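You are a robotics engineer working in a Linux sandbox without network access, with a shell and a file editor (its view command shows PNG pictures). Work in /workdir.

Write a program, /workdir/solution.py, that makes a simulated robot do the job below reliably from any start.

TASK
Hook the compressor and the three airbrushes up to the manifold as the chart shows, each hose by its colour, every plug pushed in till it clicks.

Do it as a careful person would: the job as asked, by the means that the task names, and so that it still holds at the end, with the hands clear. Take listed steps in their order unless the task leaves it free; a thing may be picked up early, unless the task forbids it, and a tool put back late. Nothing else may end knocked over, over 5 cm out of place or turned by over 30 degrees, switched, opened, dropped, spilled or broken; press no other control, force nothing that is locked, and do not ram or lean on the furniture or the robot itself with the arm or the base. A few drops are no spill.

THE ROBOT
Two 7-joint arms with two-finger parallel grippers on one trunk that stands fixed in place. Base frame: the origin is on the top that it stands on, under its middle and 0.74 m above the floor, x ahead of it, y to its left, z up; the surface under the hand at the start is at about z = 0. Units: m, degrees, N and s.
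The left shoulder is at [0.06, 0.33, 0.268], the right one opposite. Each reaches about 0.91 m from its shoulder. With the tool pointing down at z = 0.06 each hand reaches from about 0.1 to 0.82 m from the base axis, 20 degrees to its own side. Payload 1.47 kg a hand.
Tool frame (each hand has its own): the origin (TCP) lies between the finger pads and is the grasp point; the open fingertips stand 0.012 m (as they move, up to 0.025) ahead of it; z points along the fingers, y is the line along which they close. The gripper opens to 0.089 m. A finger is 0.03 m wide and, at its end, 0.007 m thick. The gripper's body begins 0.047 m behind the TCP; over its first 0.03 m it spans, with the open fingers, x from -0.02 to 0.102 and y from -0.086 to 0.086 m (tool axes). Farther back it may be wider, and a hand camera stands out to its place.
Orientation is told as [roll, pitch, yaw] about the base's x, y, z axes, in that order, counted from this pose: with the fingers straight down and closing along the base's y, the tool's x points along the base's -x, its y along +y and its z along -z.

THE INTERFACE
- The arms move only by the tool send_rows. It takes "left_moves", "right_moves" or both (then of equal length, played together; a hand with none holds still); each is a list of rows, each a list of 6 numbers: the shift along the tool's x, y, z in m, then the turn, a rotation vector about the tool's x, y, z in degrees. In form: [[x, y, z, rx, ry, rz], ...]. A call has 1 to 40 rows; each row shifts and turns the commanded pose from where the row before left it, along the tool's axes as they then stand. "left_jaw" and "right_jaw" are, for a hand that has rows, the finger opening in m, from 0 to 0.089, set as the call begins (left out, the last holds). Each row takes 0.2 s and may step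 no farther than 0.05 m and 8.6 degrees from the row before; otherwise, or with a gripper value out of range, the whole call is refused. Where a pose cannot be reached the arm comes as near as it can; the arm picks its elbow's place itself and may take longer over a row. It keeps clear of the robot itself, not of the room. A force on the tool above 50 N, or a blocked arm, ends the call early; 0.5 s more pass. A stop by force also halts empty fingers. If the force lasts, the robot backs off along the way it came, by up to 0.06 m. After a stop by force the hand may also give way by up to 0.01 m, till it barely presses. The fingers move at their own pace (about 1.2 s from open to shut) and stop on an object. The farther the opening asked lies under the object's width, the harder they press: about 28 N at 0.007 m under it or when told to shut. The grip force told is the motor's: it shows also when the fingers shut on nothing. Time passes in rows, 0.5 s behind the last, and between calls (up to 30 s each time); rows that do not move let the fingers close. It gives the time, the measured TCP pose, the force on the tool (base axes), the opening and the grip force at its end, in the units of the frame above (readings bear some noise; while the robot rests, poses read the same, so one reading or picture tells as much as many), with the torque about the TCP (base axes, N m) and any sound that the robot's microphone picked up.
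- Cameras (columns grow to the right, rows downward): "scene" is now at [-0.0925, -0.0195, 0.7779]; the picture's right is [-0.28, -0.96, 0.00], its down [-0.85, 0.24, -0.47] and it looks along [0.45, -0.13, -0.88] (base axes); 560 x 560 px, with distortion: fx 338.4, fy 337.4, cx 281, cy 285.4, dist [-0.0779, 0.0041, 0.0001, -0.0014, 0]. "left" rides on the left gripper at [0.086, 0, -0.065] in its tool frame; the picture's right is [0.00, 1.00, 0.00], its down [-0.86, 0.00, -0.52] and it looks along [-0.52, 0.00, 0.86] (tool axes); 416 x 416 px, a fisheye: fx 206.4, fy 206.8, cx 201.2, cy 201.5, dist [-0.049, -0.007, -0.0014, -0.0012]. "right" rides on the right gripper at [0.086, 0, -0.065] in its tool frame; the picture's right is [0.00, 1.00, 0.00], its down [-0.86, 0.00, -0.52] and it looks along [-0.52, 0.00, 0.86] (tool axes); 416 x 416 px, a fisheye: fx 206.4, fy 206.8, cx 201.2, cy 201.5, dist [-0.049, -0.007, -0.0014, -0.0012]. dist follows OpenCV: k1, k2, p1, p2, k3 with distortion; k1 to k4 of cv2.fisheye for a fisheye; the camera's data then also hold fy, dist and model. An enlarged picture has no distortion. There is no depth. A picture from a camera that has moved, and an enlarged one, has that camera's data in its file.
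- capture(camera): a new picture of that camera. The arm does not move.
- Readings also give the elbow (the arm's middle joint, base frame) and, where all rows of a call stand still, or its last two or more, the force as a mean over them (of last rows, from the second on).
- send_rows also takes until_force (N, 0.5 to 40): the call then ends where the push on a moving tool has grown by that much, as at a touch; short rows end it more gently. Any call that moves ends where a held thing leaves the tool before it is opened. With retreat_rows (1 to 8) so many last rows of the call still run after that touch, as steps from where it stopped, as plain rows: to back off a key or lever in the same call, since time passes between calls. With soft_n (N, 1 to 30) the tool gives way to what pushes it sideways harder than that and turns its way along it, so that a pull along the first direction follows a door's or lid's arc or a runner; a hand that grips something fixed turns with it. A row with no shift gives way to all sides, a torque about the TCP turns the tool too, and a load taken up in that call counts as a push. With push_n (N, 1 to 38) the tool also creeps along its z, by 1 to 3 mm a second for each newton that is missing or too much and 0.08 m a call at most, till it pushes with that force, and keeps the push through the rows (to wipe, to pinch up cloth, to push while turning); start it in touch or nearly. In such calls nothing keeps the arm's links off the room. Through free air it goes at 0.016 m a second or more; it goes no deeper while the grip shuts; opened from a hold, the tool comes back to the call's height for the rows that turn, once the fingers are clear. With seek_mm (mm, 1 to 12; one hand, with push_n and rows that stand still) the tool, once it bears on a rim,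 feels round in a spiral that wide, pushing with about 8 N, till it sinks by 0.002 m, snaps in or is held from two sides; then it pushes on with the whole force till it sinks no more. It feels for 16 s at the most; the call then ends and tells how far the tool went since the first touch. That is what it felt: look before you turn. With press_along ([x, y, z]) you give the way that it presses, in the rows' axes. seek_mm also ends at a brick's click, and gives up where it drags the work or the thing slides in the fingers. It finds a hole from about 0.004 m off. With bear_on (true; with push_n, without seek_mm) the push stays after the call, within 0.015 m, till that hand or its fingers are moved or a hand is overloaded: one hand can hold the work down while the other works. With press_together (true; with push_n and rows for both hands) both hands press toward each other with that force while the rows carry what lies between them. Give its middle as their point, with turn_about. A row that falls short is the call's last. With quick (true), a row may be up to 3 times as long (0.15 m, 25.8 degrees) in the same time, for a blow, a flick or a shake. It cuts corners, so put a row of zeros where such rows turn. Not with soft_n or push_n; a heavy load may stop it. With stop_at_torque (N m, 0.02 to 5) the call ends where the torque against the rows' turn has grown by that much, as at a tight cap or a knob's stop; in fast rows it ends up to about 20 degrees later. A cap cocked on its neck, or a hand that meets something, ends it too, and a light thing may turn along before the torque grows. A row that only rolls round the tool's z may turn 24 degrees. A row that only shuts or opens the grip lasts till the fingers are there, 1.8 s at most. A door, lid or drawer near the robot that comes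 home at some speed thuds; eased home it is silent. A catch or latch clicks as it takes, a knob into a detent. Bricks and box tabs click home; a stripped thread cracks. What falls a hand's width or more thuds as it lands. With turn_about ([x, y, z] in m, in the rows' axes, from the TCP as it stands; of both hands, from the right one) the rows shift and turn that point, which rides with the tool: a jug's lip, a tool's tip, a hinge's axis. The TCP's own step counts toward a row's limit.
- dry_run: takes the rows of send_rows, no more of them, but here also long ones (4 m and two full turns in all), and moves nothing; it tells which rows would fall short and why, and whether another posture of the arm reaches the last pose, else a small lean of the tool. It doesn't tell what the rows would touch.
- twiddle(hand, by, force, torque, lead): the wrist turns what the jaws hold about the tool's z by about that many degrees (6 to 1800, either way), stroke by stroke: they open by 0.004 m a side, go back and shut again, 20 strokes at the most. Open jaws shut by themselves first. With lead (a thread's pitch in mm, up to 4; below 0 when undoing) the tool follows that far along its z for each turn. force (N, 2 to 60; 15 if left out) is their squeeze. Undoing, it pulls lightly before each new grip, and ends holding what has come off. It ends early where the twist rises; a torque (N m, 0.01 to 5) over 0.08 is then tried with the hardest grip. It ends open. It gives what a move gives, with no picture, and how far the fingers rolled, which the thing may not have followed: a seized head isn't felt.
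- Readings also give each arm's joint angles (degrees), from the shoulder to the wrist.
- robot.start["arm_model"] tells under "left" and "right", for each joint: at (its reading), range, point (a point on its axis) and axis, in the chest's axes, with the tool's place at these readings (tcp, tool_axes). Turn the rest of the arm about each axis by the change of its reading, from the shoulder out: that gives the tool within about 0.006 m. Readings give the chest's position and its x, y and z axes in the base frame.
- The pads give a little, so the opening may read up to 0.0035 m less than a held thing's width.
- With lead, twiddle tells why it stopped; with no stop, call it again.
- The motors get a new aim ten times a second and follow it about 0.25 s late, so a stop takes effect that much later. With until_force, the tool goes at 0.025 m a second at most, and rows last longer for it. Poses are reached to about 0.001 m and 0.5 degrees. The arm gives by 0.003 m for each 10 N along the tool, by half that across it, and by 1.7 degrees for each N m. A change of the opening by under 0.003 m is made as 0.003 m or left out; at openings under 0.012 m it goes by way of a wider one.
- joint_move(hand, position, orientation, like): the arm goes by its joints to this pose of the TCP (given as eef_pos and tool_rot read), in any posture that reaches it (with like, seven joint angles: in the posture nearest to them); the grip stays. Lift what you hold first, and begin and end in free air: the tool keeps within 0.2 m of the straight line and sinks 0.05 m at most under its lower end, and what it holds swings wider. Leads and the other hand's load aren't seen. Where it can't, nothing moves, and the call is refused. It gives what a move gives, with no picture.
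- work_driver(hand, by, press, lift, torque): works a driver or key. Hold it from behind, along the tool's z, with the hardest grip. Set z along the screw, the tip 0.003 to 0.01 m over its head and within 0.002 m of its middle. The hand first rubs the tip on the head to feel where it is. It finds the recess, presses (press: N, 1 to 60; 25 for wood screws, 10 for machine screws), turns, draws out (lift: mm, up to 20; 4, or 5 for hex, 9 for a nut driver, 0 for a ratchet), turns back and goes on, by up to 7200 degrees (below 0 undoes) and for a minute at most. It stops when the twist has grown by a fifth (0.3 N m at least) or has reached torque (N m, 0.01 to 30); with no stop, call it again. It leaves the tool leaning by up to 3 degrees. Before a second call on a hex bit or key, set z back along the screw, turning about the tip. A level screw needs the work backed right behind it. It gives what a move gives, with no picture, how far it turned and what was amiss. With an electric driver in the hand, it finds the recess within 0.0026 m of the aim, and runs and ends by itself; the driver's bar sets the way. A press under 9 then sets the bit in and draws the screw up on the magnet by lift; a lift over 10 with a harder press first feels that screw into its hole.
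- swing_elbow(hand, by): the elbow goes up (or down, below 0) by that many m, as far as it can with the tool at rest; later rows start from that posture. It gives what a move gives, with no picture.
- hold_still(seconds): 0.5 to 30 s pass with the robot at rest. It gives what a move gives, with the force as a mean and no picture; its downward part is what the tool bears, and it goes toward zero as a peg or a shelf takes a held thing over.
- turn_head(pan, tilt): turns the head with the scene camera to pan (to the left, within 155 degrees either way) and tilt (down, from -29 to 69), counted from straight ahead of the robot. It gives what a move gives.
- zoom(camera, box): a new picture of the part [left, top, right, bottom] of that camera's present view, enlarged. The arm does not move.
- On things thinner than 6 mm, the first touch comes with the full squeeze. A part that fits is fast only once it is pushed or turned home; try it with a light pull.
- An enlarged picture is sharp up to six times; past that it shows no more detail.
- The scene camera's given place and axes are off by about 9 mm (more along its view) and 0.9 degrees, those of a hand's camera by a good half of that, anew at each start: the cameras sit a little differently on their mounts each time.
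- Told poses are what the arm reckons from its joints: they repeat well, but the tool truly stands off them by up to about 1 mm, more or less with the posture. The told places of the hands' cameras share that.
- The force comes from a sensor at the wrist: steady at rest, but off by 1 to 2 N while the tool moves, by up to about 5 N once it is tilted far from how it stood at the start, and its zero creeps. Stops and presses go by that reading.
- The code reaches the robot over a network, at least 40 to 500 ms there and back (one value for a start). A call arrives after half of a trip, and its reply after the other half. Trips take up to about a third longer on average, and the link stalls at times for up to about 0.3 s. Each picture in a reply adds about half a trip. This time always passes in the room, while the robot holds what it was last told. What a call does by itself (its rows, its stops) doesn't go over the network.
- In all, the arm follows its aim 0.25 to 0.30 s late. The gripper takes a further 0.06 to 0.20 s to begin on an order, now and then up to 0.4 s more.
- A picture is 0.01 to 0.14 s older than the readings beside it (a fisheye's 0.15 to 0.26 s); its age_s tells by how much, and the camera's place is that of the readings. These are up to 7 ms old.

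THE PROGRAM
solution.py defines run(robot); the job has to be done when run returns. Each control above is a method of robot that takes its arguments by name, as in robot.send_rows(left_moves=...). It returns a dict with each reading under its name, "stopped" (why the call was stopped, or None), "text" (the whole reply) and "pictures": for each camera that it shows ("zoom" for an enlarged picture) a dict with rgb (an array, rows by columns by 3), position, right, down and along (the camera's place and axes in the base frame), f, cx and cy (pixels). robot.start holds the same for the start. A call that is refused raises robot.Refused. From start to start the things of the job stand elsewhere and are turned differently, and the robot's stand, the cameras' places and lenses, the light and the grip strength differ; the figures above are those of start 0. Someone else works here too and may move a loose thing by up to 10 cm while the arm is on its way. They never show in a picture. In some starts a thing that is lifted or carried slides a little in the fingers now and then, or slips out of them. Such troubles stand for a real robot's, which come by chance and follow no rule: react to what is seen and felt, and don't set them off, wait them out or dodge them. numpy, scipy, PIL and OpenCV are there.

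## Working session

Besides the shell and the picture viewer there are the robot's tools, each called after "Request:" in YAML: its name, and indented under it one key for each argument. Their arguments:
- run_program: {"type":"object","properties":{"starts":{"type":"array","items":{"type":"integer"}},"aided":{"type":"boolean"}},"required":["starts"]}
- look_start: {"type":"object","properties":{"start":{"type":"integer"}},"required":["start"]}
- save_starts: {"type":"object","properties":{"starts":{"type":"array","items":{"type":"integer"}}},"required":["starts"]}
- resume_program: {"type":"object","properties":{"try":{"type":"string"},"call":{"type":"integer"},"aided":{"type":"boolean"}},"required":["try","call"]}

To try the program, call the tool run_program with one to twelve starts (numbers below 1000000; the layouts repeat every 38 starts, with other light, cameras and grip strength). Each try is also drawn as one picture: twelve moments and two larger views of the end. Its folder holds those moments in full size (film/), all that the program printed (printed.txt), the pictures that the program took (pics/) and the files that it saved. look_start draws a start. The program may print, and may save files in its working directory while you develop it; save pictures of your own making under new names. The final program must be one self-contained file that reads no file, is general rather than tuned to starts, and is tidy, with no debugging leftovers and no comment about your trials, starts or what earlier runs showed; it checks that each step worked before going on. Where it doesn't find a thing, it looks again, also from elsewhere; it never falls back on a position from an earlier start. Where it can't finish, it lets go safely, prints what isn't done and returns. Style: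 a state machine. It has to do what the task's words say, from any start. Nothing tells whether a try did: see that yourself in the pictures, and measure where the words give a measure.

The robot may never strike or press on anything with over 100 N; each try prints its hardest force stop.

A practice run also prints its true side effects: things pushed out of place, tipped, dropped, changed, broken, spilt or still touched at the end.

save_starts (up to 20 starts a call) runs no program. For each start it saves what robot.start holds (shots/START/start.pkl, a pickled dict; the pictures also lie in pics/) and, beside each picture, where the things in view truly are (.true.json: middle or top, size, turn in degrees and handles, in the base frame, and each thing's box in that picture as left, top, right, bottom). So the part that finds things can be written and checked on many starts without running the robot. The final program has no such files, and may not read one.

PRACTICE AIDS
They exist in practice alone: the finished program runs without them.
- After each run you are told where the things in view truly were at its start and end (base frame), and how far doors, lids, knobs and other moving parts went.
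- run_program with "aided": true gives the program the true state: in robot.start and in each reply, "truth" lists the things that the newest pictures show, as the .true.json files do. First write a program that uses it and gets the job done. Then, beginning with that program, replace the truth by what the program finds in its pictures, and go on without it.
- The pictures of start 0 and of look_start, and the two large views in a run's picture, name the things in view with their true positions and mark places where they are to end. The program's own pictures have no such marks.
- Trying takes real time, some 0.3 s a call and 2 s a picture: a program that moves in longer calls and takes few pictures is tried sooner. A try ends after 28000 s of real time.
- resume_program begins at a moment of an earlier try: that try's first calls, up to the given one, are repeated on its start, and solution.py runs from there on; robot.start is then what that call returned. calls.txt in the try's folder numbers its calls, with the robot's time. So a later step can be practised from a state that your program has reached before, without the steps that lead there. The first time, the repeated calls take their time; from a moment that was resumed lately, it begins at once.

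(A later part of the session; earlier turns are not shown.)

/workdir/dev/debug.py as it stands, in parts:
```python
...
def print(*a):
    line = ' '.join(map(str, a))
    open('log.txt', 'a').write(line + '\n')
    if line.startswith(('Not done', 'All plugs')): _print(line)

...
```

Request:
run_program:
  starts: [8,10,15,16,17,18]
  aided: true

```text
start 8: the program ran to its end; ended at 781 s after 521 calls; force stops 0; side effects: none; picture: runs/030_start8/film.png
truly, at the start (base frame, m): black airbrush hose middle [0.414, 0.098, 0.004]; black hose plug middle [0.455, 0.317, 0.007], turned -10.0 degrees; black hose plug middle [0.374, -0.121, 0.007], turned -10.0 degrees; pink airbrush hose middle [0.45, -0.094, 0.004]; pink hose plug middle [0.456, 0.204, 0.007], turned 1.0 degrees; pink hose plug middle [0.443, -0.392, 0.007], turned -1.0 degrees; blue airbrush hose middle [0.405, -0.172, 0.004]; blue hose plug middle [0.445, 0.123, 0.007], turned -7.0 degrees; blue hose plug middle [0.365, -0.468, 0.007], turned -8.0 degrees; teal airbrush hose middle [0.235, -0.162, 0.003]; teal hose plug middle [0.213, 0.181, 0.007], turned 4.0 degrees; teal hose plug middle [0.258, -0.504, 0.007], turned 4.0 degrees; pink airbrush middle [0.518, -0.22, 0.103], turned -90.0 degrees; blue airbrush middle [0.518, -0.305, 0.103], turned -90.0 degrees; hook-up chart middle [0.655, -0.143, 0.188], turned -92.0 degrees; bench compressor middle [0.607, 0.19, 0.061], turned -119.0 degrees
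truly, at the end (base frame, m): black airbrush hose middle [0.386, 0.19, 0.028]; black hose plug middle [0.516, 0.24, 0.054], turned -117.0 degrees; black hose plug middle [0.464, 0.085, 0.055], turned 94.0 degrees; pink airbrush hose middle [0.456, -0.01, 0.022]; pink hose plug middle [0.464, -0.035, 0.055], turned -90.0 degrees; pink hose plug middle [0.458, -0.221, 0.008], turned 168.0 degrees; blue airbrush hose middle [0.318, -0.208, 0.036]; blue hose plug middle [0.464, -0.095, 0.055], turned -88.0 degrees; blue hose plug middle [0.464, -0.305, 0.092], turned 94.0 degrees; teal airbrush hose middle [0.319, -0.183, 0.038]; teal hose plug middle [0.464, 0.025, 0.055], turned -88.0 degrees; teal hose plug middle [0.464, -0.39, 0.092], turned 95.0 degrees; teal airbrush middle [0.518, -0.39, 0.103], turned -90.0 degrees; blue airbrush middle [0.518, -0.305, 0.103], turned -90.0 degrees; pink airbrush middle [0.518, -0.22, 0.103], turned -90.0 degrees; bench compressor middle [0.609, 0.189, 0.061], turned -119.0 degrees
Not done: no plug has clicked into pink airbrush

start 10: the program ran to its end; ended at 1442 s after 928 calls; force stops 0; side effects: none; picture: runs/030_start10/film.png
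truly, at the start (base frame, m): black airbrush hose middle [0.454, 0.088, 0.004]; black hose plug middle [0.426, 0.309, 0.007], turned 6.0 degrees; black hose plug middle [0.482, -0.133, 0.007], turned 7.0 degrees; pink airbrush hose middle [0.412, -0.103, 0.004]; pink hose plug middle [0.458, 0.191, 0.008], turned -20.0 degrees; pink hose plug middle [0.377, -0.399, 0.007], turned -7.0 degrees; blue airbrush hose middle [0.302, -0.172, 0.004]; blue hose plug middle [0.28, 0.126, 0.007], turned 4.0 degrees; blue hose plug middle [0.324, -0.469, 0.007], turned 4.0 degrees; teal airbrush hose middle [0.193, 0.027, 0.003]; teal hose plug middle [0.214, 0.369, 0.007], turned -4.0 degrees; teal hose plug middle [0.172, -0.316, 0.007], turned -3.0 degrees; pink airbrush middle [0.518, -0.22, 0.103], turned -90.0 degrees; blue airbrush middle [0.518, -0.305, 0.103], turned -90.0 degrees; teal airbrush middle [0.518, -0.39, 0.103], turned -90.0 degrees; hook-up chart middle [0.675, -0.121, 0.188], turned -86.0 degrees
truly, at the end (base frame, m): black airbrush hose middle [0.384, 0.11, 0.043]; black hose plug middle [0.491, 0.231, 0.055], turned -80.0 degrees; black hose plug middle [0.464, 0.085, 0.055], turned -90.0 degrees; pink airbrush hose middle [0.342, -0.107, 0.035]; pink hose plug middle [0.464, -0.034, 0.055], turned -91.0 degrees; pink hose plug middle [0.464, -0.22, 0.092], turned -86.0 degrees; blue airbrush hose middle [0.336, -0.169, 0.036]; blue hose plug middle [0.464, -0.095, 0.055], turned -89.0 degrees; blue hose plug middle [0.464, -0.305, 0.093], turned 93.0 degrees; teal airbrush hose middle [0.319, -0.182, 0.039]; teal hose plug middle [0.464, 0.025, 0.055], turned -90.0 degrees; teal hose plug middle [0.464, -0.39, 0.093], turned -92.0 degrees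; teal airbrush middle [0.518, -0.39, 0.103], turned -90.0 degrees; blue airbrush middle [0.518, -0.305, 0.103], turned -90.0 degrees; pink airbrush middle [0.518, -0.22, 0.103], turned -90.0 degrees; bench compressor middle [0.596, 0.249, 0.061], turned -80.0 degrees
All plugs have clicked in.

start 15: the program ran to its end; ended at 1012 s after 566 calls; force stops 0; side effects: none; picture: runs/030_start15/film.png
truly, at the start (base frame, m): black airbrush hose middle [0.456, -0.042, 0.004]; black hose plug middle [0.484, 0.179, 0.007], turned -7.0 degrees; black hose plug middle [0.429, -0.264, 0.007], turned -7.0 degrees; pink airbrush hose middle [0.429, -0.033, 0.004]; pink hose plug middle [0.481, 0.261, 0.007], turned -10.0 degrees; pink hose plug middle [0.377, -0.326, 0.007], turned -10.0 degrees; blue airbrush hose middle [0.323, -0.171, 0.004]; blue hose plug middle [0.317, 0.127, 0.007], turned 1.0 degrees; blue hose plug middle [0.329, -0.469, 0.007], turned 1.0 degrees; teal airbrush hose middle [0.205, -0.046, 0.003]; teal hose plug middle [0.217, 0.297, 0.007], turned -2.0 degrees; teal hose plug middle [0.193, -0.389, 0.007], turned -2.0 degrees; pink airbrush middle [0.518, -0.22, 0.103], turned -90.0 degrees; blue airbrush middle [0.518, -0.305, 0.103], turned -90.0 degrees; teal airbrush middle [0.518, -0.39, 0.103], turned -90.0 degrees; hook-up chart middle [0.68, -0.122, 0.188], turned -97.0 degrees
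truly, at the end (base frame, m): black airbrush hose middle [0.425, 0.071, 0.044]; black hose plug middle [0.537, 0.198, 0.055], turned -59.0 degrees; black hose plug middle [0.464, 0.084, 0.055], turned 94.0 degrees; pink airbrush hose middle [0.334, -0.102, 0.031]; pink hose plug middle [0.464, -0.035, 0.055], turned -93.0 degrees; pink hose plug middle [0.464, -0.22, 0.093], turned 92.0 degrees; blue airbrush hose middle [0.354, -0.152, 0.041]; blue hose plug middle [0.464, -0.094, 0.055], turned -91.0 degrees; blue hose plug middle [0.464, -0.305, 0.093], turned 90.0 degrees; teal airbrush hose middle [0.32, -0.182, 0.035]; teal hose plug middle [0.464, 0.025, 0.055], turned -88.0 degrees; teal hose plug middle [0.464, -0.39, 0.093], turned 90.0 degrees; teal airbrush middle [0.518, -0.39, 0.103], turned -90.0 degrees; blue airbrush middle [0.518, -0.305, 0.103], turned -90.0 degrees; pink airbrush middle [0.518, -0.22, 0.103], turned -90.0 degrees; bench compressor middle [0.629, 0.251, 0.061], turned -61.0 degrees
All plugs have clicked in.

start 16: the program ran to its end; ended at 1741 s after 975 calls; force stops 0; side effects: none; picture: runs/030_start16/film.png
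truly, at the start (base frame, m): black airbrush hose middle [0.399, 0.039, 0.004]; black hose plug middle [0.418, 0.261, 0.007], turned -5.0 degrees; black hose plug middle [0.381, -0.184, 0.007], turned -5.0 degrees; pink airbrush hose middle [0.445, -0.182, 0.004]; pink hose plug middle [0.437, 0.116, 0.007], turned 2.0 degrees; pink hose plug middle [0.454, -0.48, 0.007], turned 2.0 degrees; blue airbrush hose middle [0.311, -0.062, 0.005]; blue hose plug middle [0.342, 0.234, 0.007], turned -7.0 degrees; blue hose plug middle [0.257, -0.353, 0.008], turned -26.0 degrees; teal airbrush hose middle [0.272, -0.134, 0.003]; teal hose plug middle [0.251, 0.208, 0.007], turned 4.0 degrees; teal hose plug middle [0.294, -0.476, 0.007], turned 2.0 degrees; pink airbrush middle [0.518, -0.22, 0.103], turned -90.0 degrees; bench compressor middle [0.547, 0.24, 0.061], turned -89.0 degrees; blue airbrush middle [0.518, -0.305, 0.103], turned -90.0 degrees; hook-up chart middle [0.654, -0.126, 0.188], turned -89.0 degrees
truly, at the end (base frame, m): black airbrush hose middle [0.341, 0.186, 0.044]; black hose plug middle [0.437, 0.257, 0.055], turned -97.0 degrees; black hose plug middle [0.464, 0.085, 0.055], turned 91.0 degrees; pink airbrush hose middle [0.325, -0.151, 0.038]; pink hose plug middle [0.464, -0.035, 0.055], turned -95.0 degrees; pink hose plug middle [0.464, -0.22, 0.093], turned -87.0 degrees; blue airbrush hose middle [0.328, -0.229, 0.048]; blue hose plug middle [0.464, -0.095, 0.055], turned -89.0 degrees; blue hose plug middle [0.464, -0.305, 0.092], turned 87.0 degrees; teal airbrush hose middle [0.321, -0.184, 0.035]; teal hose plug middle [0.464, 0.025, 0.055], turned -88.0 degrees; teal hose plug middle [0.464, -0.39, 0.093], turned 93.0 degrees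; teal airbrush middle [0.518, -0.39, 0.103], turned -90.0 degrees; blue airbrush middle [0.518, -0.305, 0.103], turned -90.0 degrees; bench compressor middle [0.543, 0.247, 0.061], turned -95.0 degrees; pink airbrush middle [0.518, -0.22, 0.103], turned -90.0 degrees
All plugs have clicked in.

start 17: the program ran to its end; ended at 992 s after 648 calls; force stops 0; side effects: none; picture: runs/030_start17/film.png
truly, at the start (base frame, m): black airbrush hose middle [0.414, 0.048, 0.004]; black hose plug middle [0.447, 0.269, 0.007], turned -8.0 degrees; black hose plug middle [0.383, -0.173, 0.007], turned -8.0 degrees; pink airbrush hose middle [0.316, -0.02, 0.004]; pink hose plug middle [0.315, 0.278, 0.007], turned 0.0 degrees; pink hose plug middle [0.318, -0.318, 0.007], turned 0.0 degrees; blue airbrush hose middle [0.271, -0.127, 0.004]; blue hose plug middle [0.252, 0.17, 0.007], turned 4.0 degrees; blue hose plug middle [0.291, -0.424, 0.007], turned 4.0 degrees; teal airbrush hose middle [0.213, -0.106, 0.003]; teal hose plug middle [0.217, 0.237, 0.007], turned -1.0 degrees; teal hose plug middle [0.21, -0.449, 0.007], turned -1.0 degrees; pink airbrush middle [0.468, -0.17, 0.103], turned -90.0 degrees; blue airbrush middle [0.468, -0.255, 0.103], turned -90.0 degrees; teal airbrush middle [0.468, -0.34, 0.103], turned -90.0 degrees; hook-up chart middle [0.623, -0.13, 0.188], turned -86.0 degrees
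truly, at the end (base frame, m): black airbrush hose middle [0.35, 0.23, 0.034]; black hose plug middle [0.498, 0.265, 0.055], turned -96.0 degrees; black hose plug middle [0.414, 0.135, 0.055], turned 90.0 degrees; pink airbrush hose middle [0.266, -0.088, 0.039]; pink hose plug middle [0.414, 0.015, 0.055], turned -88.0 degrees; pink hose plug middle [0.414, -0.17, 0.093], turned -94.0 degrees; blue airbrush hose middle [0.266, -0.148, 0.042]; blue hose plug middle [0.414, -0.045, 0.055], turned -87.0 degrees; blue hose plug middle [0.414, -0.255, 0.093], turned 91.0 degrees; teal airbrush hose middle [0.27, -0.134, 0.034]; teal hose plug middle [0.414, 0.075, 0.055], turned -86.0 degrees; teal hose plug middle [0.414, -0.34, 0.093], turned 90.0 degrees; teal airbrush middle [0.468, -0.34, 0.103], turned -90.0 degrees; blue airbrush middle [0.468, -0.255, 0.103], turned -90.0 degrees; bench compressor middle [0.604, 0.254, 0.061], turned -96.0 degrees; pink airbrush middle [0.468, -0.17, 0.103], turned -90.0 degrees
All plugs have clicked in.

start 18: the program ran to its end; ended at 774 s after 467 calls; force stops 0; side effects: none; picture: runs/030_start18/film.png
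truly, at the start (base frame, m): black airbrush hose middle [0.414, -0.111, 0.004]; black hose plug middle [0.427, 0.112, 0.007], turned -3.0 degrees; black hose plug middle [0.401, -0.333, 0.007], turned -3.0 degrees; pink airbrush hose middle [0.354, -0.208, 0.004]; pink hose plug middle [0.351, 0.09, 0.007], turned 1.0 degrees; pink hose plug middle [0.358, -0.506, 0.007], turned 1.0 degrees; blue airbrush hose middle [0.282, -0.243, 0.004]; blue hose plug middle [0.273, 0.055, 0.007], turned 2.0 degrees; blue hose plug middle [0.292, -0.541, 0.007], turned 2.0 degrees; teal airbrush hose middle [0.223, -0.209, 0.003]; teal hose plug middle [0.239, 0.134, 0.007], turned -3.0 degrees; teal hose plug middle [0.208, -0.552, 0.007], turned -3.0 degrees; pink airbrush middle [0.518, -0.32, 0.103], turned -90.0 degrees; bench compressor middle [0.598, 0.083, 0.061], turned -116.0 degrees; blue airbrush middle [0.518, -0.405, 0.103], turned -90.0 degrees; teal airbrush middle [0.518, -0.49, 0.103], turned -90.0 degrees
truly, at the end (base frame, m): black airbrush hose middle [0.387, 0.031, 0.041]; black hose plug middle [0.504, 0.127, 0.055], turned -114.0 degrees; black hose plug middle [0.464, -0.015, 0.055], turned 92.0 degrees; pink airbrush hose middle [0.34, -0.184, 0.037]; pink hose plug middle [0.464, -0.134, 0.055], turned -92.0 degrees; pink hose plug middle [0.464, -0.32, 0.093], turned 91.0 degrees; blue airbrush hose middle [0.318, -0.301, 0.037]; blue hose plug middle [0.464, -0.195, 0.055], turned -88.0 degrees; blue hose plug middle [0.464, -0.405, 0.092], turned 95.0 degrees; teal airbrush hose middle [0.319, -0.278, 0.037]; teal hose plug middle [0.464, -0.075, 0.055], turned -87.0 degrees; teal hose plug middle [0.464, -0.49, 0.092], turned 95.0 degrees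; teal airbrush middle [0.518, -0.49, 0.103], turned -90.0 degrees; blue airbrush middle [0.518, -0.405, 0.103], turned -90.0 degrees; pink airbrush middle [0.518, -0.32, 0.103], turned -90.0 degrees; hook-up chart middle [0.682, -0.277, 0.188], turned -84.0 degrees
All plugs have clicked in.
```

```bash
cd /workdir; for s in 8 10 15 16 17 18; do echo == $s; grep -v "^    " runs/030_start$s/log.txt | cut -c1-170; done
```

```text
== 8
manifold IN: the black plug is in
  fetch port 3 [0.444 0.125] 83: left hose l0.07 lean(0, 15) at [0.438 0.053] 80 to [ 0.333 -0.037] 95 h0.10 -> [0.327 0.035] 95 c0.17 t110
fetch: there is no room for the fingers
  fetch port 3 [0.444 0.125] 83: right hose l0.18 lean(0, 0) at [ 0.424 -0.057] -107 to [ 0.334 -0.147] -84 h0.10 -> [0.355 0.026] 57 c0.18 t137
port 3: the blue plug is in
port 2: the pink plug is in
  regrip compressor False [13. -7.  0.] 0.03 0.02949999999999993
  hold 135 [-30.  -0.  -0.] 0.02555310046068312
compressor: the black plug is in
  fetch port 1 [0.21  0.182] 93: left plug l0.01 lean(15, 0) at [0.211 0.171] 93 to [0.247 0.112] 92 h0.11 -> [0.241 0.119] 92 c0.09 t486
port 1: the teal plug is in
  no move for pink airbrush [ 0.458 -0.222] -102
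  no move for pink airbrush unseen
blue airbrush: the blue plug is in
  no move for pink airbrush [ 0.458 -0.222] -103
  no move for pink airbrush unseen
teal airbrush: the teal plug is in
  no move for pink airbrush [ 0.458 -0.222] -103
  no move for pink airbrush unseen
choose: no plug or hose can be taken
  no move for pink airbrush [ 0.458 -0.222] -103
  no move for pink airbrush unseen
choose: no plug or hose can be taken
  no move for pink airbrush [ 0.458 -0.222] -103
  no move for pink airbrush unseen
choose: no plug or hose can be taken
  no move for pink airbrush [ 0.458 -0.222] -103
  no move for pink airbrush unseen
choose: no plug or hose can be taken
  no move for pink airbrush [ 0.458 -0.222] -103
  no move for pink airbrush unseen
choose: no plug or hose can be taken
  no move for pink airbrush [ 0.458 -0.222] -103
  no move for pink airbrush unseen
choose: no plug or hose can be taken
  no move for pink airbrush [ 0.458 -0.222] -103
  no move for pink airbrush unseen
choose: no plug or hose can be taken
  no move for pink airbrush [ 0.458 -0.222] -103
  no move for pink airbrush unseen
choose: no plug or hose can be taken
  no move for pink airbrush [ 0.458 -0.222] -103
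  no move for pink airbrush unseen
choose: no plug or hose can be taken
  no move for pink airbrush [ 0.458 -0.222] -103
  no move for pink airbrush unseen
choose: no plug or hose can be taken
  no move for pink airbrush [ 0.458 -0.222] -103
  no move for pink airbrush unseen
choose: no plug or hose can be taken
  no move for pink airbrush [ 0.458 -0.222] -103
  no move for pink airbrush unseen
choose: no plug or hose can be taken
  no move for pink airbrush [ 0.458 -0.222] -103
  no move for pink airbrush unseen
choose: no plug or hose can be taken
Not done: no plug has clicked into pink airbrush
== 10
  fetch manifold IN [ 0.484 -0.133] -87: left hose l0.26 lean(0, 0) at [0.448 0.128] 96 to [0.373 0.233] 43 h0.10 -> [0.354 0.026] -61 c0.28 t38
fetch: there is no room for the fingers
  fetch manifold IN [ 0.484 -0.133] -87: left hose l0.36 lean(0, 0) at [0.441 0.223] 100 to [0.366 0.283] 3 h0.10 -> [0.371 0.081] -44 c0.34 t67
  fetch manifold IN [0.4   0.009] -45: left hose l0.09 lean(0, 0) at [0.341 0.074] 129 to [0.401 0.194] 58 h0.10 -> [0.354 0.119] -122 c0.18 t120
manifold IN: the black plug is in
port 3: the blue plug is in
port 2: the pink plug is in
  regrip compressor False [15.  3.  0.] 0.03 0.029499999999999978
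  hold 90 [-30.  -0.  -0.] 0.026253085188155792
compressor: the black plug is in
  fetch port 1 [0.215 0.368] 86: left plug l0.01 lean(12, 25) at [0.215 0.357] 86 to [0.34  0.325] 75 h0.11 -> [0.337 0.335] 75 c0.15 t591
insert: the plug doesn't find the hole
  fetch port 1 [0.341 0.342] 73: left hose l0.09 lean(0, 0) at [0.319 0.257] 73 to [0.364 0.272] 71 h0.10 -> [0.392 0.355] 71 c0.05 t785
port 1: the teal plug is in
blue airbrush: the blue plug is in
  touch 0.022811476609404042 [ 1.2 -0.2  3.4] stopped in row 9 (right hand): the force on the tool changed by as much as was asked; the commanded pose now lies on the row
  touch 0.020211476609404044 [ 0.9 -0.1  3.9] stopped in row 12 (right hand): the force on the tool changed by as much as was asked; the commanded pose now lies on the ro
pick: the fingers don't get down to the bench 0.0202
  fetch pink airbrush [ 0.35  -0.313] -103: right hose l0.12 lean(0, 0) at [ 0.374 -0.195] -99 to [ 0.284 -0.075] -79 h0.10 -> [ 0.307 -0.193] -79 c0.27 t1018
  fetch pink airbrush [ 0.284 -0.288] -83: right hose l0.07 lean(0, 0) at [ 0.273 -0.217] -80 to [ 0.318 -0.337] -83 h0.10 -> [ 0.327 -0.409] -83 c0.10 t1073
pink airbrush: the pink plug is in
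  fetch teal airbrush [ 0.154 -0.389] -72: right plug l0.01 lean(0, -32) at [ 0.15  -0.378] -252 to [ 0.315 -0.424] -261 h0.10 -> [ 0.316 -0.431] -81 c0.21 t1196
fetch: there is no room for the fingers
  fetch teal airbrush [ 0.154 -0.389] -71: right hose l0.26 lean(0, -15) at [ 0.113 -0.13 ] -94 to [ 0.369 -0.191] -67 h0.10 -> [ 0.287 -0.364] -154 c0.63 t1232
  fetch teal airbrush [ 0.241 -0.466] -105: right plug l0.01 lean(-15, 0) at [ 0.244 -0.455] -105 to [ 0.325 -0.47 ] -86 h0.11 -> [ 0.32  -0.478] -86 c0.04 t1298
teal airbrush: the teal plug is in
All plugs have clicked in.
== 15
manifold IN: the black plug is in
  fetch compressor [0.533 0.205] -6: left hose l0.22 lean(0, 0) at [0.324 0.181] 50 to [0.324 0.166] 100 h0.10 -> [0.399 0.293] 5 c0.20 t126
port 2: the pink plug is in
port 3: the blue plug is in
  fetch port 1 [0.214 0.296] 85: left plug l0.01 lean(12, -25) at [0.213 0.285] 85 to [0.338 0.314] 79 h0.11 -> [0.334 0.322] 79 c0.15 t340
port 1: the teal plug is in
  fetch compressor [0.228 0.197] 91: left plug l0.01 lean(15, 0) at [0.228 0.186] 91 to [0.339 0.335] 81 h0.11 -> [0.335 0.344] 81 c0.12 t475
  regrip compressor False [7. 4. 0.] 0.03 0.019115506983589638
  hold 135 [-30.  -0.  -0.] 0.04062455089990839
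compressor: the black plug is in
pink airbrush: the pink plug is in
  fetch blue airbrush [ 0.278 -0.27 ] -78: right hose l0.06 lean(0, 0) at [ 0.268 -0.215] -80 to [ 0.298 -0.41 ] -80 h0.10 -> [ 0.307 -0.465] -80 c0.14 t760
blue airbrush: the blue plug is in
  fetch teal airbrush [ 0.201 -0.4  ] -70: right plug l0.01 lean(-12, 25) at [ 0.197 -0.389] -70 to [ 0.322 -0.418] -79 h0.11 -> [ 0.319 -0.427] -79 c0.14 t891
teal airbrush: the teal plug is in
All plugs have clicked in.
== 16
manifold IN: the black plug is in
  fetch port 2 [0.436 0.116] 91: right hose l0.25 lean(0, 0) at [ 0.44  -0.131] -89 to [ 0.38  -0.221] -72 h0.10 -> [0.391 0.012] 68 c0.22 t122
  touch 0.011002272774231839 [-1.2 -0.3  1.1] stopped in row 11 (right hand): the force on the tool changed by as much as was asked; the commanded pose now lies on the ro
  touch 0.01130227277423184 [-0.8 -0.2  1.4] stopped in row 5 (right hand): the force on the tool changed by as much as was asked; the commanded pose now lies on the row'
fetch: the fingers don't get down to the bench 0.0113
  fetch port 2 [0.436 0.116] 91: left hose l0.06 lean(0, -15) at [0.44 0.06] 94 to [0.214 0.001] 118 h0.10 -> [0.189 0.05 ] 118 c0.20 t163
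  touch 0.010901173520114597 [-0.2  0.3  1.2] stopped in row 10 (left hand): the force on the tool changed by as much as was asked; the commanded pose now lies on the row
  touch 0.010401173520114597 [-0.4  0.2  1.2] stopped in row 6 (left hand): the force on the tool changed by as much as was asked; the commanded pose now lies on the row'
fetch: the fingers don't get down to the bench 0.0104
  fetch port 2 [0.436 0.116] 91: right hose l0.30 lean(0, 0) at [ 0.435 -0.178] -95 to [ 0.375 -0.268] -67 h0.10 -> [0.392 0.006] 68 c0.18 t205
port 2: the pink plug is in
  fetch compressor [0.432 0.289] 42: left hose l0.06 lean(0, 0) at [0.394 0.249] 48 to [0.334 0.294] 81 h0.10 -> [0.342 0.349] 81 c0.12 t326
  regrip compressor False [15.  0.  0.] 0.03 0.02949999999999999
  hold 90 [-30.  -0.  -0.] 0.028400757697803383
compressor: the black plug is in
port 1: the teal plug is in
  fetch port 3 [0.341 0.233] 82: left hose l0.06 lean(0, 0) at [0.337 0.177] 83 to [0.337 0.267] 83 h0.10 -> [0.343 0.323] 83 c0.20 t591
   [send_rows 632] stopped in row 11 (left hand): the force on the tool changed by as much as was asked; the commanded pose now l []
port 3: the blue plug is in
insert: the plug doesn't find the hole
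  fetch pink airbrush [ 0.438 -0.487] -58: right hose l0.07 lean(0, 0) at [ 0.402 -0.424] -58 to [ 0.372 -0.439] -87 h0.10 -> [ 0.376 -0.511] -87 c0.09 t868
pink airbrush: the pink plug is in
teal airbrush: the teal plug is in
  fetch blue airbrush [ 0.27  -0.274] -74: left hose l0.31 lean(0, 0) at [0.221 0.014] 30 to [0.251 0.014] -65 h0.10 -> [ 0.154 -0.063] -104 c0.43 t1050
  fetch blue airbrush [ 0.258 -0.222] -86: left hose l0.33 lean(0, 0) at [0.269 0.06 ] 158 to [0.299 0.06 ] 114 h0.10 -> [ 0.207 -0.003] -73 c0.33 t1105
  touch 0.004202272774231842 [-0.3  0.4  2.5] stopped in row 11 (left hand): the force on the tool changed by as much as was asked; the commanded pose now lies on the row
  touch 0.004302272774231841 [0.1 0.7 3.5] stopped in row 5 (left hand): the force on the tool changed by as much as was asked; the commanded pose now lies on the row's l
fetch: the fingers don't get down to the bench 0.0043
  fetch blue airbrush [ 0.258 -0.222] -87: left hose l0.22 lean(0, 0) at [ 0.223 -0.011] 106 to [ 0.178 -0.086] 193 h0.10 -> [ 0.308 -0.153] -82 c0.67 t1144
  fetch blue airbrush [ 0.297 -0.199] -65: right hose l0.22 lean(0, 0) at [ 0.199 -0.012] -39 to [ 0.214 -0.087] 35 h0.10 -> [ 0.336 -0.112] -76 c0.77 t1200
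  fetch blue airbrush [ 0.422 -0.084] 9: right hose l0.33 lean(0, 0) at [ 0.221 -0.032] 0 to [0.326 0.043] -82 h0.10 -> [0.237 0.02 ] -77 c0.33 t1256
pick: there is no room for the fingers
  fetch blue airbrush [ 0.392 -0.11 ] -50: left hose l0.17 lean(0, 0) at [0.284 0.018] 138 to [ 0.344 -0.177] 98 h0.10 -> [ 0.408 -0.304] -9 c0.55 t1344
  fetch blue airbrush [ 0.395 -0.248] -17: right hose l0.12 lean(0, 0) at [ 0.283 -0.208] -19 to [ 0.298 -0.403] -91 h0.10 -> [ 0.295 -0.523] -91 c0.14 t1407
insert: the plug doesn't find the hole
  no move for blue airbrush [ 0.288 -0.402] -123
  fetch blue airbrush unseen: right hose l0.12 lean(0, 0) at [ 0.278 -0.169] 21 to [ 0.308 -0.019] -60 h0.10 -> [0.247 0.084] 120 c0.42 t1595
   [send_rows 1631] stopped in row 16 (right hand): the force on the tool changed by as much as was asked; the commanded pose now  []
   [creep 1633] at [ 0.284 -0.008  0.1  ] for [0.283 0.024 0.101] force [ 1.3  0.  -0.5] width 0.0048
fetch: the right hand was held up on its way, or lost its load
   [send_rows 1635] stopped in row 9 (right hand): the force on the tool changed by as much as was asked; the commanded pose now l []
   [creep 1637] at [ 0.285 -0.009  0.118] for [ 0.284 -0.008  0.15 ] force [ 3.5 -0.9 -1.4] width 0.0048
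blue airbrush: the blue plug is in
All plugs have clicked in.
== 17
  fetch manifold IN [ 0.385 -0.171] -100: right plug l0.01 lean(15, 0) at [ 0.387 -0.161] -100 to [ 0.381 -0.1  ] -100 h0.11 -> [ 0.385 -0.109] -100 c0.18 t34
  touch 0.011212561099324642 [ 0.3  0.1 -0.7] stopped in row 10 (right hand): the force on the tool changed by as much as was asked; the commanded pose now lies on the ro
  touch 0.010612561099324638 [-0.6 -0.2  0.6] stopped in row 7 (right hand): the force on the tool changed by as much as was asked; the commanded pose now lies on the row
fetch: the fingers don't get down to the bench 0.0106
  fetch manifold IN [ 0.385 -0.171] -100: right hose l0.07 lean(0, 0) at [ 0.397 -0.101] -101 to [ 0.367 -0.071] -104 h0.10 -> [ 0.35 -0.14] -104 c0.30 t71
manifold IN: the black plug is in
  regrip compressor False [15. -1.  0.] 0.03 0.02077041871470652
  hold 90 [-30.  -0.  -0.] 0.030587212638038083
compressor: the black plug is in
port 3: the blue plug is in
  fetch port 2 [0.315 0.279] 87: left hose l0.06 lean(0, 0) at [0.319 0.223] 90 to [0.334 0.313] 89 h0.10 -> [0.335 0.369] 89 c0.12 t468
   [send_rows 496] stopped in row 18 (left hand): the force on the tool changed by as much as was asked; the commanded pose now l []
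   [creep 498] at [0.329 0.303 0.101] for [0.335 0.341 0.101] force [ 1.2 -1.   0. ] width 0.0048
fetch: the left hand was held up on its way, or lost its load
   [send_rows 500] stopped in row 7 (left hand): the force on the tool changed by as much as was asked; the commanded pose now li []
   [creep 501] at [0.328 0.303 0.112] for [0.328 0.304 0.15 ] force [ 2.3 -2.  -1. ] width 0.0048
   [send_rows 512] stopped in row 12 (left hand): the force on the tool changed by as much as was asked; the commanded pose now l []
port 2: the pink plug is in
  fetch port 1 [0.219 0.237] 89: left plug l0.01 lean(15, 0) at [0.219 0.226] 89 to [0.24  0.105] 87 h0.11 -> [0.234 0.114] 87 c0.14 t597
   [send_rows 641]  ['heard: thud']
  fetch port 1 [0.311 0.219] 73: left hose l0.07 lean(0, 0) at [0.291 0.15 ] 73 to [0.231 0.045] 88 h0.10 -> [0.234 0.117] 88 c0.15 t645
port 1: the teal plug is in
pink airbrush: the pink plug is in
blue airbrush: the blue plug is in
  fetch teal airbrush [ 0.206 -0.498] -84: right plug l0.01 lean(-15, 0) at [ 0.205 -0.487] -84 to [ 0.286 -0.487] -92 h0.11 -> [ 0.279 -0.495] -92 c0.10 t885
teal airbrush: the teal plug is in
All plugs have clicked in.
== 18
manifold IN: the black plug is in
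port 3: the blue plug is in
port 1: the teal plug is in
  regrip compressor False [14. -6.  0.] 0.03 0.029499999999999964
  hold 135 [-30.  -0.  -0.] 0.025882036180384448
compressor: the black plug is in
port 2: the pink plug is in
pink airbrush: the pink plug is in
blue airbrush: the blue plug is in
teal airbrush: the teal plug is in
All plugs have clicked in.
```

```bash
cd /workdir && for s in 10 16; do echo == $s; grep -B12 "find the hole" runs/030_start$s/log.txt | grep -v drift | cut -c1-220; done; cat dev/tops.py dev/handpics.py
```

```text
== 10
    relaxed [-0.  1. -0.]
  fetch port 1 [0.215 0.368] 86: left plug l0.01 lean(12, 25) at [0.215 0.357] 86 to [0.34  0.325] 75 h0.11 -> [0.337 0.335] 75 c0.15 t591
    fit -0.5 -0.1 0.1 | 0.1 2.6 s0.57 loose -1.2 -0.1 0.7 | 0.1 1.9 s0.60 hole -2.1 0.0 l0.76 lean [0. 0. 0.] left TRUE -0.4 -0.4 0.5 t7
    push 4.3/8,-0,-1 5.2/16,-1,-5 [] grip 27.9 14.8
    push 1.0/14,-1,-2 0.9/16,-2,-3 [] grip 27.6 14.8
    push 0.6/14,-2,-3 0.7/15,-1,-3 [] grip 27.9 14.8
    push 0.7/13,-2,-4 0.7/15,-1,-5 [] grip 28.2 14.8
    push 1.6/13,-2,-6 1.7/17,-2,-6 [] grip 27.9 14.8
    push 2.1/10,-3,-3 2.4/18,-6,-6 [] grip 28.0 14.8
    push 1.1/11,-2,-2 1.2/17,-3,-5 [] grip 27.9 14.8
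insert: the plug doesn't find the hole
== 16
port 3: the blue plug is in
    relaxed [-0. -0. -0.]
    fit -1.3 -0.3 -0.1 | -0.9 3.0 s0.83 loose -0.5 -0.3 -0.9 | -0.9 3.7 s0.83 hole -1.8 0.5 l0.75 lean [0. 0. 0.] right TRUE -0.7 -0.7 -0.2 t3
    push 4.2/8,2,-4 5.5/15,1,-6 [] grip 27.9 14.8
    push 1.0/14,1,-2 1.1/16,1,-3 [] grip 27.8 14.8
    push 0.7/15,1,-5 [] grip 27.6 14.8
    push 0.8/14,0,-4 0.8/16,-0,-4 [] grip 27.9 14.8
    push 2.0/13,1,-7 4.8/12,1,-5 5.1/14,0,-4 5.4/15,0,-3 [] grip 28.0 14.8
    push 4.1/4,-3,2 5.5/17,-1,-6 [] grip 28.6 14.8
    push 1.5/13,-1,-3 1.5/15,-1,-3 [] grip 28.1 14.8
insert: the plug doesn't find the hole
--
    fit 0.7 -0.2 -0.1 | -0.6 -10.8 s0.40 loose 5.4 0.2 -3.6 | 1.2 -6.3 s0.50 hole -2.1 0.5 l0.73 lean [0. 0. 0.] right TRUE -2.0 -0.6 2.5 t-17
    fit -6.2 0.4 3.3 | -0.9 -0.6 s0.43 loose -3.0 0.2 1.7 | -0.4 -0.4 s0.53 hole 1.0 -0.1 l0.74 lean [  0. -11.   0.] right TRUE -3.8 -0.7 1.4 t-6
    push -1.9/18,-2,-8 [] grip 28.2 14.8
    push 4.5/12,-1,-6 4.5/19,0,-6 [] grip 27.8 14.8
    push -2.1/24,0,-10 [] grip 28.1 14.8
    push -1.9/15,-1,-4 [] grip 27.6 14.8
    push -1.6/20,0,-5 [] grip 27.9 14.8
    push -1.9/20,-0,-6 [] grip 27.9 14.8
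    push -1.7/24,-0,-10 [] grip 28.2 14.8
insert: the plug doesn't find the hole
# top views of every inspect of a run: python3 dev/tops.py run [first last]
import sys, json
sys.path.insert(0,'dev'); from data import *; from util import *
program(globals())
d='runs/%s/pics/'%sys.argv[1]
fs=sorted((f for f in os.listdir(d) if f.endswith('.json')),key=lambda f:int(f.split('_')[0]))
def view(f):
    j=json.load(open(d+f)); j['rgb']=cv2.imread(d+f.replace('json','png'))[:,:,::-1]; return View(j)
groups=[];cur=[]
for f in fs:
    j=json.load(open(d+f))
    if 'zoom' in f and j['position'][2]>.7 and j['f']<1500: cur.append(f)
    else:
        if len(cur)>=3: groups.append(cur[-3:])
        cur=[]
if len(cur)>=3: groups.append(cur[-3:])
a,b=(int(sys.argv[2]),int(sys.argv[3])) if len(sys.argv)>2 else (0,99)
ims=[];labs=[]
X,Y=np.meshgrid(np.arange(.62,.04,-.0022),np.arange(.5,-.68,-.0022),indexing='ij'); pts=np.dstack([X,Y,0*X+.004])
for i,g in list(enumerate(groups))[a:b]:
    im=np.zeros(X.shape+(3,),np.uint8)
    for f in g:
        v=view(f); m=v.covers(pts); im[m]=sample(np.ascontiguousarray(v.rgb),v.project(pts))[m]
    for x in (.2,.3,.4):
        for y in np.arange(-.6,.5,.1): cv2.circle(im,(int((.5-y)/.0022),int((.62-x)/.0022)),2 if abs(y)<.01 else 1,(0,0,0),-1)
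    ims.append(im); labs.append('%d @%s'%(i,g[0][:-10]))
print(len(groups)); sheet(ims,'v/a.png',cols=3,labels=labs)
# hand zooms of a run between picture numbers: python3 dev/handpics.py run first last
import sys, json
sys.path.insert(0,'dev'); from data import *; from util import *
ims=[];labs=[]
for spec in sys.argv[1:]:
    run,a,b=spec.split(':'); d='runs/%s/pics/'%run
    for f in sorted((f for f in os.listdir(d) if f.endswith('zoom.json')),key=lambda f:int(f.split('_')[0])):
        n=int(f.split('_')[0]); j=json.load(open(d+f))
        if int(a)<=n<=int(b) and j['position'][2]<.25:
            ims.append(cv2.imread(d+f.replace('json','png'))); labs.append('%s %d (%.2f %.2f)'%(run[9:],n,*j['position'][:2]))
print(len(ims)); sheet(ims[:18],'v/a.png',cols=6,size=270,labels=labs,bgr=True)
```

View /workdir/runs/030_start8/film.png

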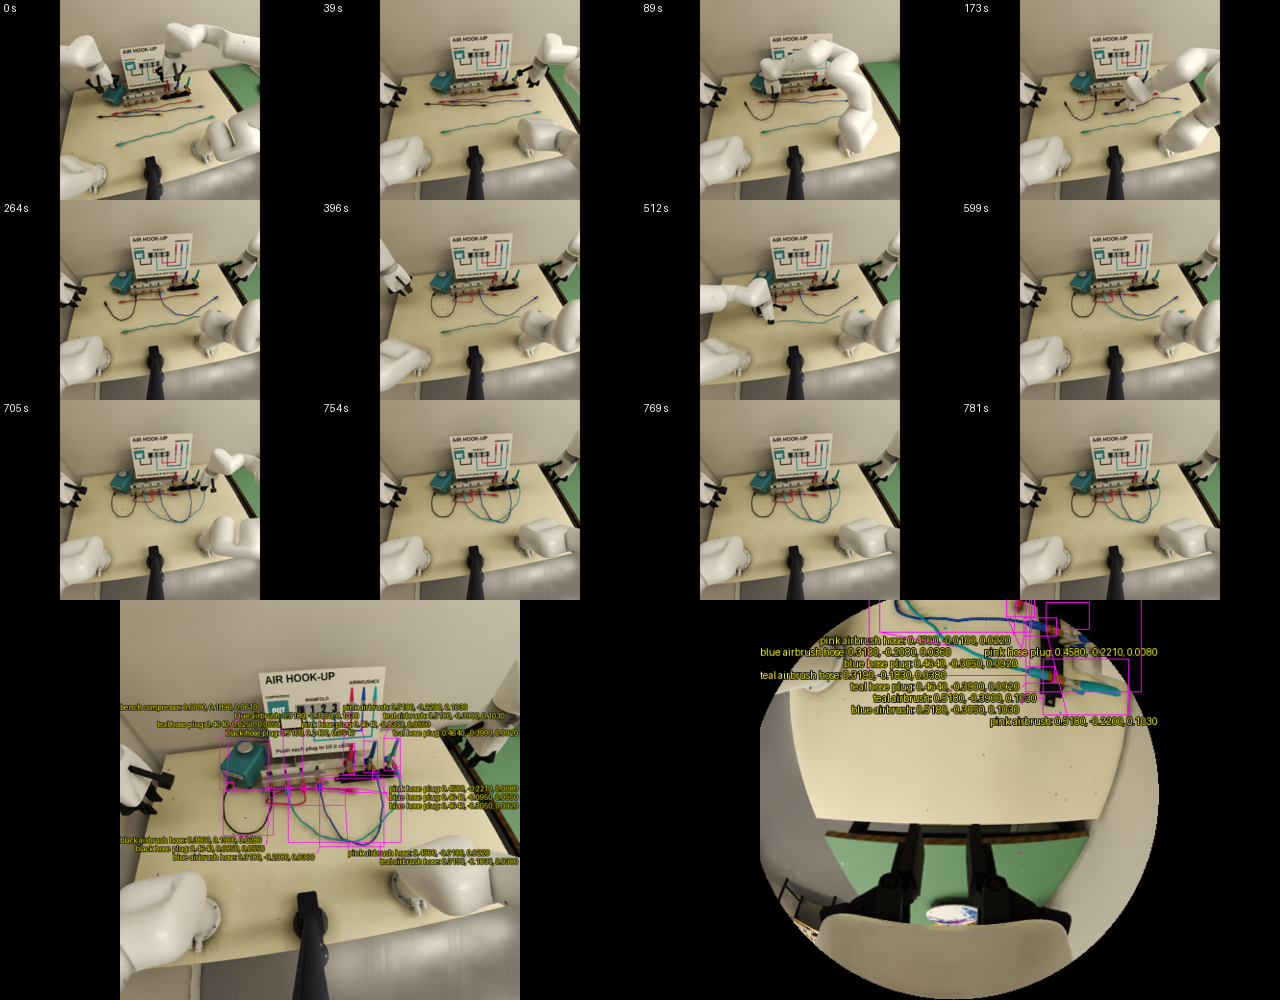

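```bash
cd /workdir && python3 dev/tops.py 030_start8 0 9 && cp v/a.png v/b.png && python3 dev/tops.py 030_start16 8 23
```

```text
24
27
```

View /workdir/v/b.png

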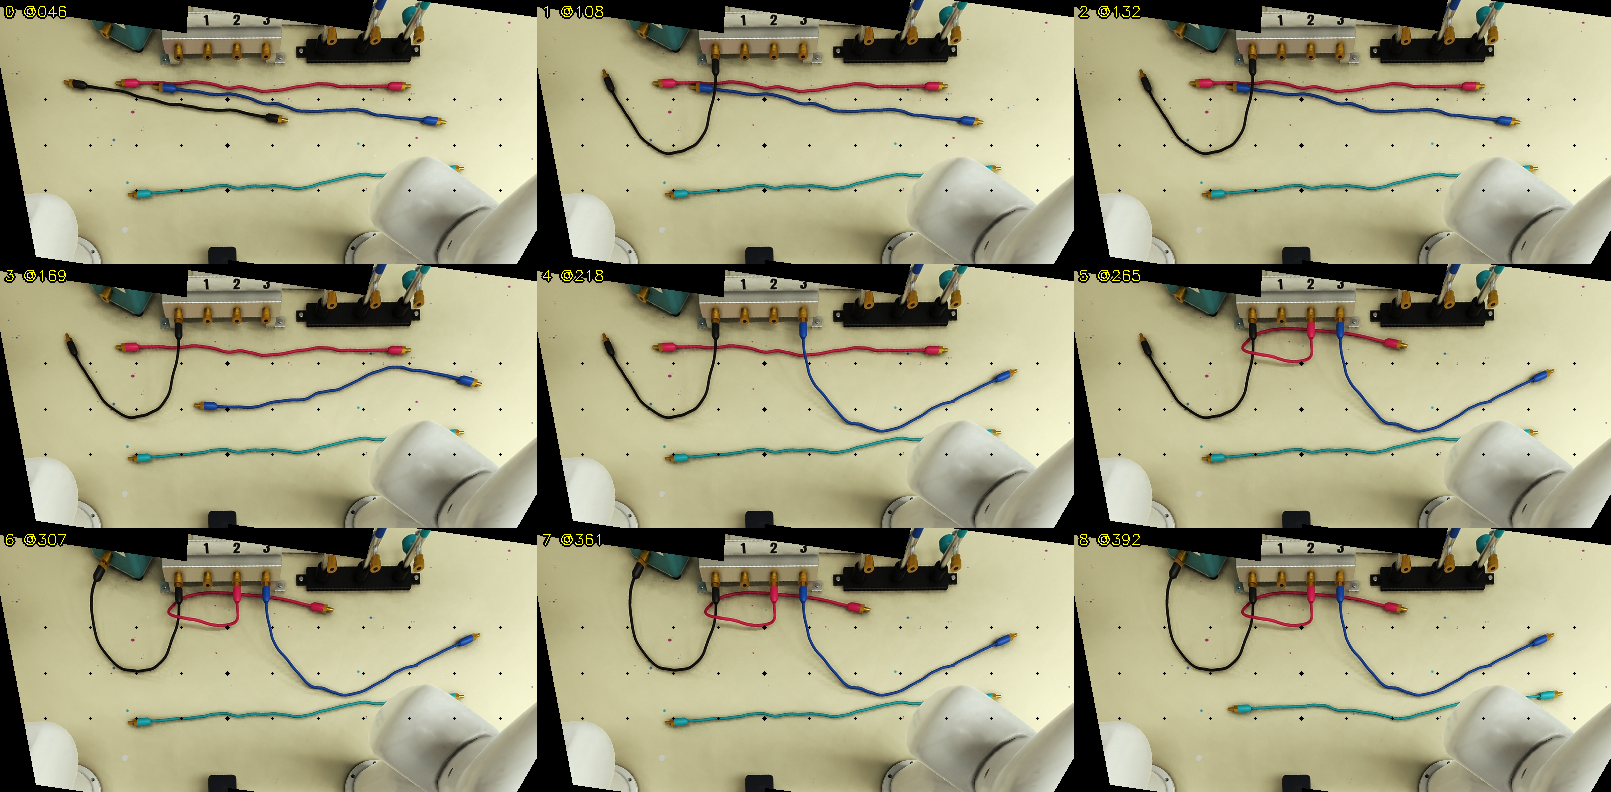

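View /workdir/v/a.png

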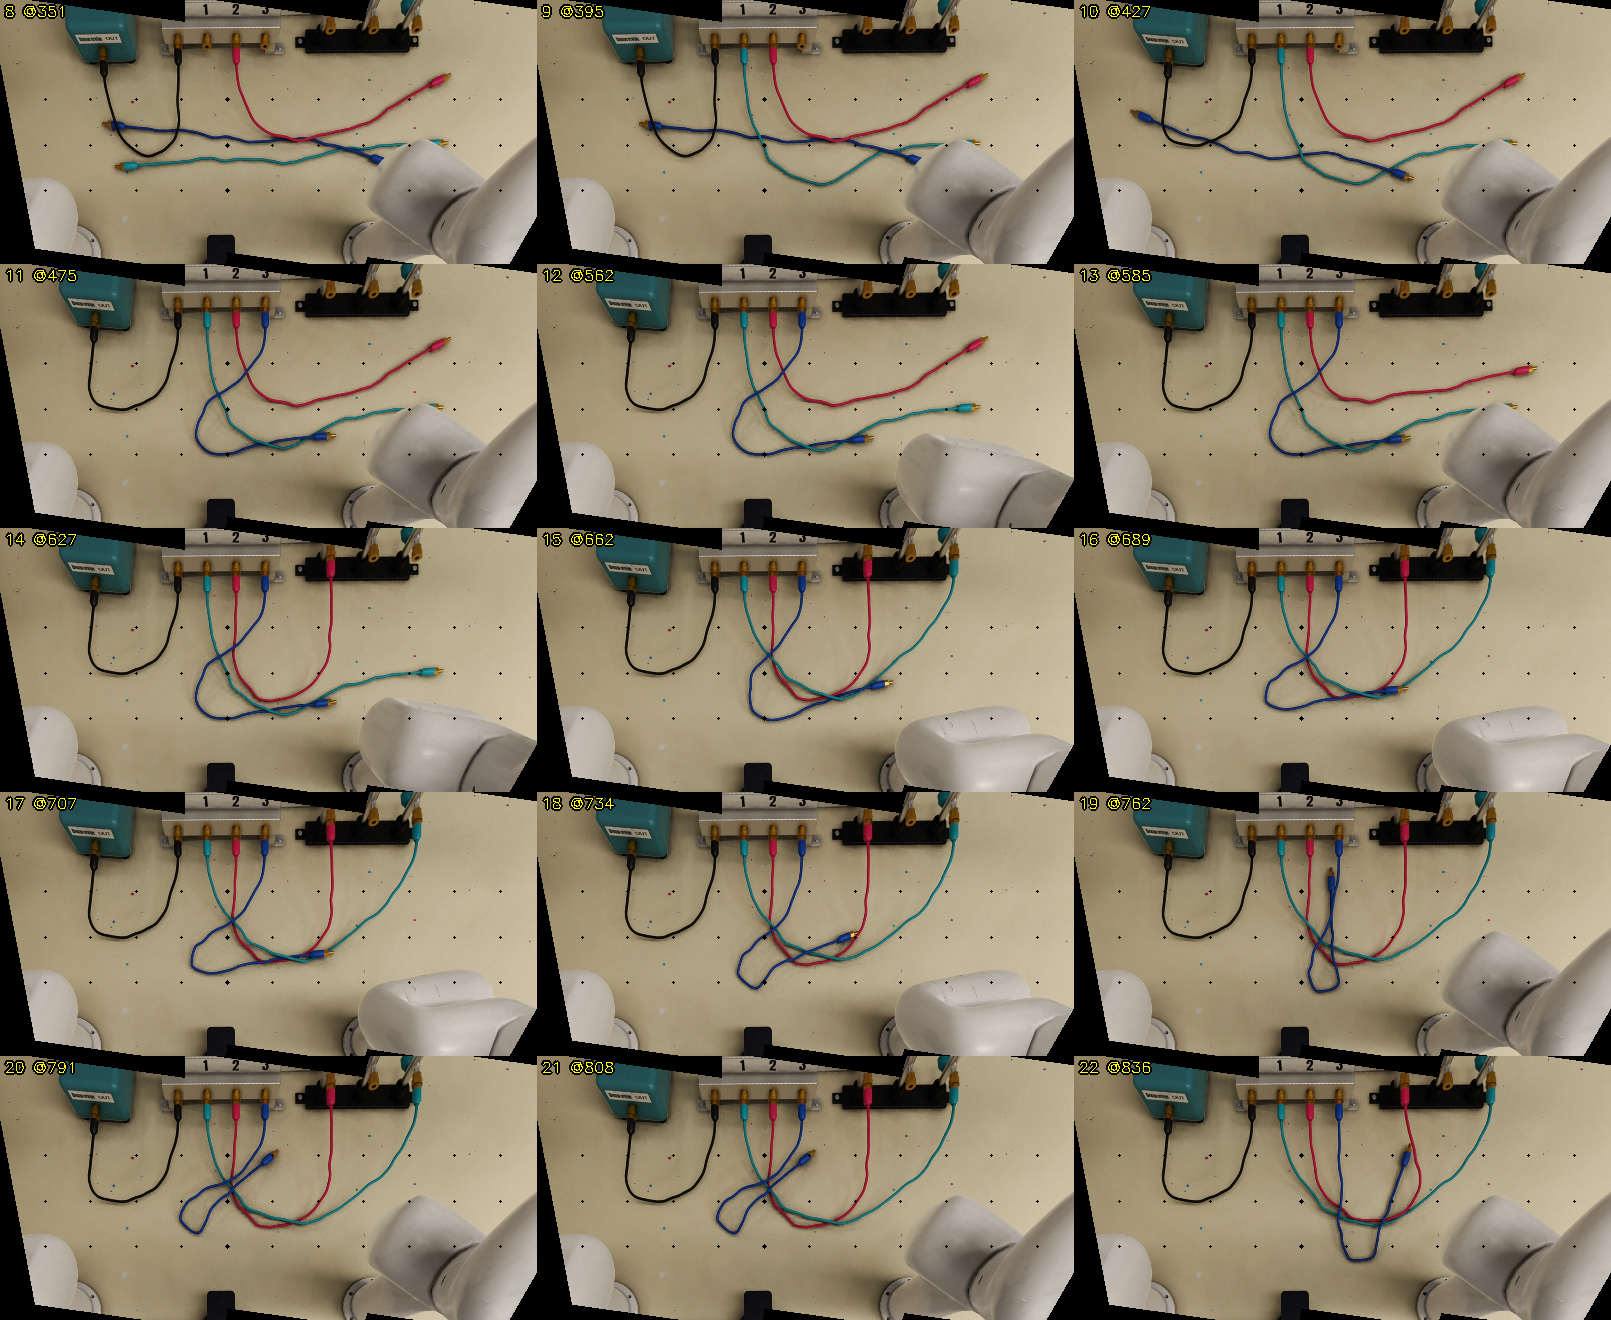

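```bash
cd /workdir && python3 dev/handpics.py 030_start16:100:200 030_start17:40:100 && python3 - <<'E'
import cv2
im=cv2.imread('/workdir/v/a.png'); print(im.shape)
E
```

```text
5
(270, 1620, 3)
```

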